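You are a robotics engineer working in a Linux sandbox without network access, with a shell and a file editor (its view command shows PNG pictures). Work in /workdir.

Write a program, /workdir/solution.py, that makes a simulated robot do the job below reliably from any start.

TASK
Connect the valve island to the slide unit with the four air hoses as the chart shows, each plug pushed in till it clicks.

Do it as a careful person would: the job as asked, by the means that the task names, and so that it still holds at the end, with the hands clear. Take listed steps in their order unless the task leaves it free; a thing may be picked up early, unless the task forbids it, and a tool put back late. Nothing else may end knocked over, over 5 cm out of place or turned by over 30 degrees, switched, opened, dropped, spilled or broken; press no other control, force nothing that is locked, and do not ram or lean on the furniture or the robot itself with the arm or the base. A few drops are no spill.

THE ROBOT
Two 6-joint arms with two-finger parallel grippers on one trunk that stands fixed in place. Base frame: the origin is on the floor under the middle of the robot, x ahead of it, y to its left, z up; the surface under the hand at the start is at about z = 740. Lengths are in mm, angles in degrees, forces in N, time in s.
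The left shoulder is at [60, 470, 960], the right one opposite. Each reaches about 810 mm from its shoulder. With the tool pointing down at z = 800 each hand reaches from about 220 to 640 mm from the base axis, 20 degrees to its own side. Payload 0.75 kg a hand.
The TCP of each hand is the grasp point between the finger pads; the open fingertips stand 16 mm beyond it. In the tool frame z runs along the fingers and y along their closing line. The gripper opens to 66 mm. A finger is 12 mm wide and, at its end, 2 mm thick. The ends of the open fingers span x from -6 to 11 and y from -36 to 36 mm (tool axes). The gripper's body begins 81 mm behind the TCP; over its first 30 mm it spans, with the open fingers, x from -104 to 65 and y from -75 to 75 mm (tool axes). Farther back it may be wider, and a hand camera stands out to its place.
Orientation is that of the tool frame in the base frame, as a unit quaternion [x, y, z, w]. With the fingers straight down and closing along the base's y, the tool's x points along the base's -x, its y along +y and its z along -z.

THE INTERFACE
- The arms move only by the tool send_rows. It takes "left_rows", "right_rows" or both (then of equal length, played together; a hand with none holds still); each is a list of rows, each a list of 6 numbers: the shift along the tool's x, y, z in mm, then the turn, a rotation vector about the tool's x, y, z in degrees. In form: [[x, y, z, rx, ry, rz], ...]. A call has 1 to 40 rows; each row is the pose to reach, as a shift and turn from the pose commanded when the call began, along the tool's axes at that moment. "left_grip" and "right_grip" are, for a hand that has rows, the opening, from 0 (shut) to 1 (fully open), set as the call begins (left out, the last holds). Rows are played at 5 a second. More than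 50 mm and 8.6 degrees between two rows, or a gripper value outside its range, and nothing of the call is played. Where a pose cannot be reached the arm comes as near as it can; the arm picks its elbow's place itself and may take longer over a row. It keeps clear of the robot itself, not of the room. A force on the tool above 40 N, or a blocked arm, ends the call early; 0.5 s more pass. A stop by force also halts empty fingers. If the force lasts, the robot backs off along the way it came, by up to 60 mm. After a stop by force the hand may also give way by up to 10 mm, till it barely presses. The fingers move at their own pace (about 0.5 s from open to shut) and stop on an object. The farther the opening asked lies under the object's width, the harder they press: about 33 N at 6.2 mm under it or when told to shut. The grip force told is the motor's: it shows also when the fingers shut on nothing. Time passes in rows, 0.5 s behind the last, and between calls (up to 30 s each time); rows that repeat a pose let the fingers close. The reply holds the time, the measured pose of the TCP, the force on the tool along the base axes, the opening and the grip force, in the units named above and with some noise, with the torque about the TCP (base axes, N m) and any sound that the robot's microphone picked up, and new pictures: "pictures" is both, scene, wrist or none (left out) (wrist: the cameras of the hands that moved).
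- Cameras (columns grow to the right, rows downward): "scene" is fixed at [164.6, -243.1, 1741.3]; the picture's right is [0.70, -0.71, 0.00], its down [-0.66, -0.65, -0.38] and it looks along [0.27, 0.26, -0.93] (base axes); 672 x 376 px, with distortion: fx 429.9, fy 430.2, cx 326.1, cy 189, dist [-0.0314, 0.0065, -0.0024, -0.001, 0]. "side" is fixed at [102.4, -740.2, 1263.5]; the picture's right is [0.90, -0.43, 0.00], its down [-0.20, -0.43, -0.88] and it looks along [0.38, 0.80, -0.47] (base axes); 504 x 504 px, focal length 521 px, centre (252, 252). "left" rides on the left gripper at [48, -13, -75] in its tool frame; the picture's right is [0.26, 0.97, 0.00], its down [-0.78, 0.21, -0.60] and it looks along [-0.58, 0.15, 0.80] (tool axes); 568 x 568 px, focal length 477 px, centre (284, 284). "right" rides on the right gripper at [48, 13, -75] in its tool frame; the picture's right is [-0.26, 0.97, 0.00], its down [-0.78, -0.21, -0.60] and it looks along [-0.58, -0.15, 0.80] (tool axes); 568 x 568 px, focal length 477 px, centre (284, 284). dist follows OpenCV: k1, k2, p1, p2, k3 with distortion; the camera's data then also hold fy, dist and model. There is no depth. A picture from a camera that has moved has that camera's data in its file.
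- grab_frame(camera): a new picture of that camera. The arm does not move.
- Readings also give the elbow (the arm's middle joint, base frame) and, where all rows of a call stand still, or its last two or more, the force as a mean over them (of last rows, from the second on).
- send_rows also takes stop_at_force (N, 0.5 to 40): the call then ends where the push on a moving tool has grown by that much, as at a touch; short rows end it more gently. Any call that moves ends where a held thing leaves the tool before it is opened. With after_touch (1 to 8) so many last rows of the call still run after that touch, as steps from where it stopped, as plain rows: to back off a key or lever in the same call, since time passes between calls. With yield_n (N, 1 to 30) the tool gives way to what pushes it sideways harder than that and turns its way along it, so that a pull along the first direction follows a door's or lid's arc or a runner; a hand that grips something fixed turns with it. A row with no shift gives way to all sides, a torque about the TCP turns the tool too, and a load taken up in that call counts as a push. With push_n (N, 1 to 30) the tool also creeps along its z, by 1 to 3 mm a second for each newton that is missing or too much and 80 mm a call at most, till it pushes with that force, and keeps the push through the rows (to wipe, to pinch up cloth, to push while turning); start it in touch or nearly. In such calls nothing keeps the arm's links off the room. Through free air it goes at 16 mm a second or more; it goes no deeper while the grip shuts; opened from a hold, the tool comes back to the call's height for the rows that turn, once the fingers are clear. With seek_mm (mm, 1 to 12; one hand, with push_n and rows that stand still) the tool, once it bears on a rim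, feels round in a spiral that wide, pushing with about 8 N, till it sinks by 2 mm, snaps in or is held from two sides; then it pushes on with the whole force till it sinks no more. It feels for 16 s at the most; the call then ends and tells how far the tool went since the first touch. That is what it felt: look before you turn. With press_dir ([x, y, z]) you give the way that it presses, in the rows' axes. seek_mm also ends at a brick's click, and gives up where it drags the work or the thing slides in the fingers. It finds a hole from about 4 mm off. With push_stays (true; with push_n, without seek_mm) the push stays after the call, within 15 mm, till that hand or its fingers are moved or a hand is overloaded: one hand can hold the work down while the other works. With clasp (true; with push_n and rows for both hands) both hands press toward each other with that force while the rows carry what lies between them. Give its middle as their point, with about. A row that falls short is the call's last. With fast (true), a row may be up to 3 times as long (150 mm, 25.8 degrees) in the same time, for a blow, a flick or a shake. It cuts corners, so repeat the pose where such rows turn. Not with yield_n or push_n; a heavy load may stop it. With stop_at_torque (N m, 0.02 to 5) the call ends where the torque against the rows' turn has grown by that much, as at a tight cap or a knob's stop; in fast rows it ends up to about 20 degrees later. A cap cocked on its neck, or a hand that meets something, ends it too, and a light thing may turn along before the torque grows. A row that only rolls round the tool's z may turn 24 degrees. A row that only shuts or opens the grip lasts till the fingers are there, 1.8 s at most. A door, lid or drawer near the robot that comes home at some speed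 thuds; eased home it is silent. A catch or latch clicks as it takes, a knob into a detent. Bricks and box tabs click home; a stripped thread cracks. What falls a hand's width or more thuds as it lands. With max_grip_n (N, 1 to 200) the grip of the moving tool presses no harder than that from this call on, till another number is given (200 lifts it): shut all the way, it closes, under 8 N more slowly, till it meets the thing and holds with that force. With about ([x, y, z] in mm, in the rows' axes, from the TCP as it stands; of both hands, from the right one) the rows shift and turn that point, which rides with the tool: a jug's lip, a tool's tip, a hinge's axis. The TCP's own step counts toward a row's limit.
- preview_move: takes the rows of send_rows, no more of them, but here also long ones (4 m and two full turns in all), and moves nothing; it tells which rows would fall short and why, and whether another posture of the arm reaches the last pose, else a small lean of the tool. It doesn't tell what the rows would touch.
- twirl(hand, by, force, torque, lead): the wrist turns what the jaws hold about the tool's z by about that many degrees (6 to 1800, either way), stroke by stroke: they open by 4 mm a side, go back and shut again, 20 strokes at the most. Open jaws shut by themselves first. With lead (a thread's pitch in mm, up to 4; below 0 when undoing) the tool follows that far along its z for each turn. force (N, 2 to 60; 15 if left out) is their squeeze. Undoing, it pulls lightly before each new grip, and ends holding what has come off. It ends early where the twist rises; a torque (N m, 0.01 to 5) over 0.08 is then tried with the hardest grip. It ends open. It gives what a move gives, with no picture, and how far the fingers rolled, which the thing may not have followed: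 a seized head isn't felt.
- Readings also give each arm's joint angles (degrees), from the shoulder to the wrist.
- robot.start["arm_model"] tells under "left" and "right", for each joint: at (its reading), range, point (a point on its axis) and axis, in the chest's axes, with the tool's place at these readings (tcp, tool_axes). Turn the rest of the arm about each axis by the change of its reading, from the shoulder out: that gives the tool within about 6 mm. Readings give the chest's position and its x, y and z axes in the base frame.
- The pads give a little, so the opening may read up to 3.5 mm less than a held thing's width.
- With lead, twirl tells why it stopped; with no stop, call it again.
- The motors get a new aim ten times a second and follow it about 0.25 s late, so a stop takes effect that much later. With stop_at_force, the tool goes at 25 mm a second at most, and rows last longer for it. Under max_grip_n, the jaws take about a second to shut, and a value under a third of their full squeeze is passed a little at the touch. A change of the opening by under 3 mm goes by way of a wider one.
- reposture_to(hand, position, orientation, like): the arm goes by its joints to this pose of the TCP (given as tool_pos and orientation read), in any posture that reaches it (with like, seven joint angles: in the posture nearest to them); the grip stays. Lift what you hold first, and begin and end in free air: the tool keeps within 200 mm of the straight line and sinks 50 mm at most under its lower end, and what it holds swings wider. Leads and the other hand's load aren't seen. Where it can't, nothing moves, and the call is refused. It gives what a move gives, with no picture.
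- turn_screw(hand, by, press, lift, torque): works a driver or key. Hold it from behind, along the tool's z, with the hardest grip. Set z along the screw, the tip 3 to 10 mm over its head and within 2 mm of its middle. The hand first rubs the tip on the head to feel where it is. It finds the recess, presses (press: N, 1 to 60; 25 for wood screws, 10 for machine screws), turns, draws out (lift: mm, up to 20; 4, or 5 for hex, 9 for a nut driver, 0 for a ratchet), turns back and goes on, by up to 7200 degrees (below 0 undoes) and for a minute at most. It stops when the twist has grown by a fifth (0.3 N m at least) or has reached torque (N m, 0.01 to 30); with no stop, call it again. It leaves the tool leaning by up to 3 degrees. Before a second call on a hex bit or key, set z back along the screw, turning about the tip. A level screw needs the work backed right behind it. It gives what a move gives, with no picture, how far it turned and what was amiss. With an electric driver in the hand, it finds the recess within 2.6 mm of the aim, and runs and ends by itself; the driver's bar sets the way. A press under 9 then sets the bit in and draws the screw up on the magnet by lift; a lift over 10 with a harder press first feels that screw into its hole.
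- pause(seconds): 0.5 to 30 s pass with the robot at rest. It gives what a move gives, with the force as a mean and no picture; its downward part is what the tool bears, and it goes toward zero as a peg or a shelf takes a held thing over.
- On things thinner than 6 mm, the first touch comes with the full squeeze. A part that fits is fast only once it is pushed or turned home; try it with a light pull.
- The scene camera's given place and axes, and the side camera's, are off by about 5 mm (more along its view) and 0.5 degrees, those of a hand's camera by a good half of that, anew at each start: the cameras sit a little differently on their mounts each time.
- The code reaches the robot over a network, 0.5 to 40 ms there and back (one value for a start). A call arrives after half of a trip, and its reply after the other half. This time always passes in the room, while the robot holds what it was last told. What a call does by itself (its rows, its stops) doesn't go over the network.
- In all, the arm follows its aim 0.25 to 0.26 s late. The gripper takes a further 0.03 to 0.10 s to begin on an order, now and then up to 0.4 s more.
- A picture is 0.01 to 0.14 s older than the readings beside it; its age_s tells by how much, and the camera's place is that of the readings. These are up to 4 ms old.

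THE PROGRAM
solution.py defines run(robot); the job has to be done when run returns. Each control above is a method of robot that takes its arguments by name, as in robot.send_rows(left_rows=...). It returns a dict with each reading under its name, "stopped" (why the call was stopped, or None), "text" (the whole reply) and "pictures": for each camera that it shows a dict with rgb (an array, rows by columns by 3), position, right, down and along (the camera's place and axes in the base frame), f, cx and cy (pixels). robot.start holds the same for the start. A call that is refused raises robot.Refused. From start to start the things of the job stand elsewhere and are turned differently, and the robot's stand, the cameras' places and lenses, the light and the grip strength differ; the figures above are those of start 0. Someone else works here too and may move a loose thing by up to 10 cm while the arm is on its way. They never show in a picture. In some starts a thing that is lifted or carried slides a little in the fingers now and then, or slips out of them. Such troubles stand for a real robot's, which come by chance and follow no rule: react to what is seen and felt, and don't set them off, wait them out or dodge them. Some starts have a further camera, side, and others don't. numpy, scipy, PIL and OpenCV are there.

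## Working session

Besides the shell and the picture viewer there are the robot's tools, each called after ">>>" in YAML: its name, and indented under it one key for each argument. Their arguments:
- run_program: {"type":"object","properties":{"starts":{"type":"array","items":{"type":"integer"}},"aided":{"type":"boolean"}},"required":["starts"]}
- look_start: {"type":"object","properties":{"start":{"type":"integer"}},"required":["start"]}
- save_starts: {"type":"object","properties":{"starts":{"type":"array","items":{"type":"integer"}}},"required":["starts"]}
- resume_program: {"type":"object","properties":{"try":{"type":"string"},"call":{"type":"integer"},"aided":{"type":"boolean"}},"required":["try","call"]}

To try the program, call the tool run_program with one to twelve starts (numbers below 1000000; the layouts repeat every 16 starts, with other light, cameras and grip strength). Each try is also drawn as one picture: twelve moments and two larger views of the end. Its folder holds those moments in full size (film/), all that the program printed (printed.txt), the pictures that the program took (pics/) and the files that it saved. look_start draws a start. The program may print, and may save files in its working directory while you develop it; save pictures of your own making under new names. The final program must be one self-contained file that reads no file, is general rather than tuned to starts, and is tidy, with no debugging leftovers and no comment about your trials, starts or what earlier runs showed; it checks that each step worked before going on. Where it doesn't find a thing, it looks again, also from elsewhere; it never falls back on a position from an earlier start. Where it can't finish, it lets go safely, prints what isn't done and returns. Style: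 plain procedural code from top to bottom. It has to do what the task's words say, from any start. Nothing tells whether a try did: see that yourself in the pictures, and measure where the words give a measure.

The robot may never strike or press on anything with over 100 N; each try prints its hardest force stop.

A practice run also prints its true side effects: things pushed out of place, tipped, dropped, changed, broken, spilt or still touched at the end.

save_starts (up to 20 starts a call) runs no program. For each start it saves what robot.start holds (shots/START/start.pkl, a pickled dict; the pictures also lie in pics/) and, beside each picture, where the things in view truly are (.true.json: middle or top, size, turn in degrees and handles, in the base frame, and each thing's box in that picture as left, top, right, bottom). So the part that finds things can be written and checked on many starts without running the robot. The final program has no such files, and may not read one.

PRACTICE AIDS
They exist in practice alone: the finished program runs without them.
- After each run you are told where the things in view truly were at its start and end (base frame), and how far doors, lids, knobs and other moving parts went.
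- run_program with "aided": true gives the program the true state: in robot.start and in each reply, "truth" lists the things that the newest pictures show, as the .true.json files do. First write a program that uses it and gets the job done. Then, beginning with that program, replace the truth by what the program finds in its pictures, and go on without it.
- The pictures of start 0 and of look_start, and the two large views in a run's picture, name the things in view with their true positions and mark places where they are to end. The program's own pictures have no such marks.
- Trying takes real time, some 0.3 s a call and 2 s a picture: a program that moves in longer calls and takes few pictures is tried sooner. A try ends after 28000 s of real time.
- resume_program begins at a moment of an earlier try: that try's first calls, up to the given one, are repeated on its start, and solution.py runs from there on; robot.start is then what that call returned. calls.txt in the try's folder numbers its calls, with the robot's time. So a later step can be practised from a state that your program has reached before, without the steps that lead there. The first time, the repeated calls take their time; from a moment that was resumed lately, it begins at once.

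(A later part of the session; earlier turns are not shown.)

View /workdir/runs/029_start125/film.png

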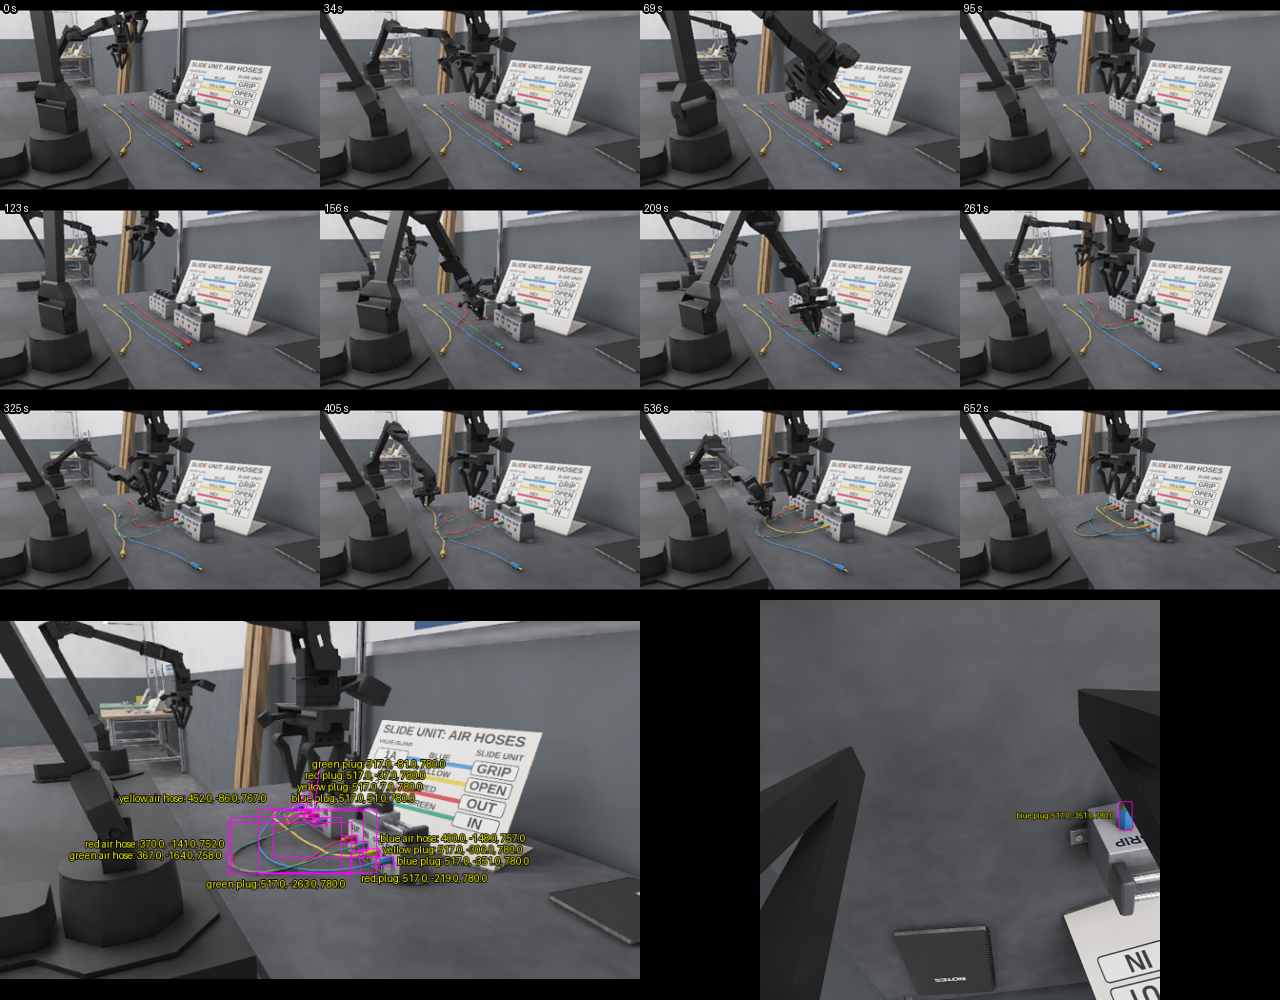

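```bash
cd /workdir; cat runs/029_*/printed.txt | wc -c; md5sum solution.py runs/02[89]_*/solution.py | cut -c1-32 | sort | uniq -c; grep -nE "open\(|pickle|truth|imread|imwrite|np\.load|\bP\(|checkpoint|TODO|debug" solution.py; grep -nE "^import|^from|print\(" solution.py; grep -n "#" solution.py | cut -c1-150; sed -n '/^# -* the job/,$p' solution.py
```

```text
0
     25 f3cfdb8684797f7caa73d50464020294
5:from functools import lru_cache
6:from itertools import product
8:import cv2
9:import numpy as np
10:from scipy.ndimage import gaussian_filter, map_coordinates
11:from scipy.spatial.transform import Rotation
210:        print(f"{control} was refused: {refusal}")
1493:        print("The ports of the valve island and the slide unit could not be made out.")
1499:                print(f"Not done: the {colour} hose is not seated in {LABELS[port // 4][port % 4]}.")
13:# The chart, and the labels of each unit's ports from left to right.
25:# What the program knows: the robot, its last reply, each arm's state and the calibration.
59:# ---------------------------------------------------------------- kinematics
154:# ---------------------------------------------------------------- motion
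156:# A soft joint rests anywhere in a band round its command. Per joint, in degrees: the band's half
157:# width, its growth with the load, and the sag of its middle with the load.
161:# How far each joint bends (degrees for each N m), and the most that the soft waist is wound up.
321:# ---------------------------------------------------------------- keeping clear
323:# Boxes round each unit, from the middle of its row of ports: (behind the face, to the left, up) twice.
330:# The gripper's rail, drive, camera and wrist, given like the fingers' parts.
417:# ---------------------------------------------------------------- ports and calibration
419:# Likely size of each arm error: joint offsets, camera shift, camera turn and joint give.
694:# ---------------------------------------------------------------- plugs
696:# A plug is a coloured hexagon with a brass stem in front and a brass ferrule behind. Its frame has
697:# its origin in the hexagon's middle, x toward the stem and z across two flats.
700:# How uncertain a plug's pose is beforehand: shifts along and turns about its axes.
704:# How far (pixels) the outline is sought in each round of a fit.
861:# ---------------------------------------------------------------- finding the loose plugs
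929:# ---------------------------------------------------------------- seeing the plug in the hand
931:# A hold is the plug's pose in the tool frame. Changes of it are shifts along and turns about the plug's axes.
935:# Rims that show as arcs: place along the plug, radius, half of the arc, and number of points.
1011:# ---------------------------------------------------------------- picking up and putting down
1013:# How far beyond the TCP a plug lies in a good hold, and in the slightest one that will do.
1015:# Tilts of the fingers toward the stem, and twists of the hand about its fingers.
1172:# ---------------------------------------------------------------- dragging a plug out by its hose
1248:# ---------------------------------------------------------------- plugging in
1251:# Where a hole may lie from where it is seen (to the left, up), and how near the stem must come to slide in.
1347:# ---------------------------------------------------------------- checking the seated plugs
1410:# ---------------------------------------------------------------- the job
# ---------------------------------------------------------------- the job

def ports_of(colour):
    return [4 * side + LABELS[side].index(label) for side, label in enumerate(CHART[colour])]


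def open_ends():
    """Colour and port of each hose end that is still to be seated, the inner hoses first."""
    ends = [(colour, port) for colour in reversed(CHART) for port in ports_of(colour)]
    return [end for end in ends if end[1] not in state["plugged"]]


def next_end(tries):
    """The end to do next. A plug that others would get in the way of goes early, one among other hoses late."""
    ends = open_ends()
    plugs = [last_seen(*end) for end in ends]
    shadows = np.array([[shadow(a[1], plug["place"]) if plug and a != b else 0 for b, plug in zip(ends, plugs)]
                        for a in ends])
    costs = np.arange(len(ends)) + 10 * (shadows.sum(1) - shadows.sum(0))
    costs += [15 if plug and plug["crowded"] else 0 for plug in plugs]
    costs += [100 * (tries[port] // 5) for _, port in ends]
    return ends[costs.argmin()]


def free_plug(colour, port, sighting):
    """Deals with a plug that cannot be taken: it may stand half in its port, else it is dragged into the open."""
    state["plugged"][port] = colour
    check_ports([port], clicked=False)
    if port in state["plugged"]:
        forget(sighting)
    else:
        drag_out(colour, port, sighting["place"] if sighting else all_ports()[port] - PORT_HEIGHT * UP)


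def connect_end(colour, port, awkward):
    """One go at seating a hose's loose plug, or at least at moving it to a better place. Tells how that went."""
    last = last_seen(colour, port)
    plug = locate(colour, port)
    if not plug:
        free_plug(colour, port, last)
        return "not found"
    ports = [end[1] for end in open_ends() if end[0] == colour]
    port = ports[0] if plug["place"][1] > all_ports()[:, 1].mean() else ports[-1]
    direct = plan_pick(plug, port)
    plan = direct or plan_pick(plug)
    if awkward or not plan:
        free_plug(colour, port, plug)
        return "moved"
    hold = pick(plug, plan)
    if not hold:
        return "missed"
    job = dict(hand=plan["hand"], port=port, hold=hold)
    if not (direct and plug_in(job)):
        put_down(plan["hand"], plug, job["hold"], port)
        return "moved"
    let_go(plan["hand"])
    state["plugged"][port] = colour
    forget(plug)
    return "seated"


def connect_all():
    """Seats every end, and returns the ports whose plugs the last check found amiss."""
    tries, misses = np.zeros(8, int), np.zeros(8, int)
    for _ in range(4):
        while any(tries[port] < 15 for _, port in open_ends()):
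            colour, port = next_end(tries)
            outcome = connect_end(colour, port, awkward=misses[port] >= 2)
            tries[port] += 5 if outcome == "not found" else 1
            misses[port] = misses[port] + 1 if outcome == "missed" else 0
        faults = check_ports(list(state["plugged"]), clicked=True)
        if not faults:
            break
    return faults


def run(robot):
    set_up(robot)
    faults = []
    if survey_units():
        scan_bench()
        faults = connect_all()
    else:
        print("The ports of the valve island and the slide unit could not be made out.")
    for hand in HANDS:
        park(hand)
    for colour in CHART:
        for port in ports_of(colour):
            if port in faults or port not in state["plugged"]:
                print(f"Not done: the {colour} hose is not seated in {LABELS[port // 4][port % 4]}.")
```

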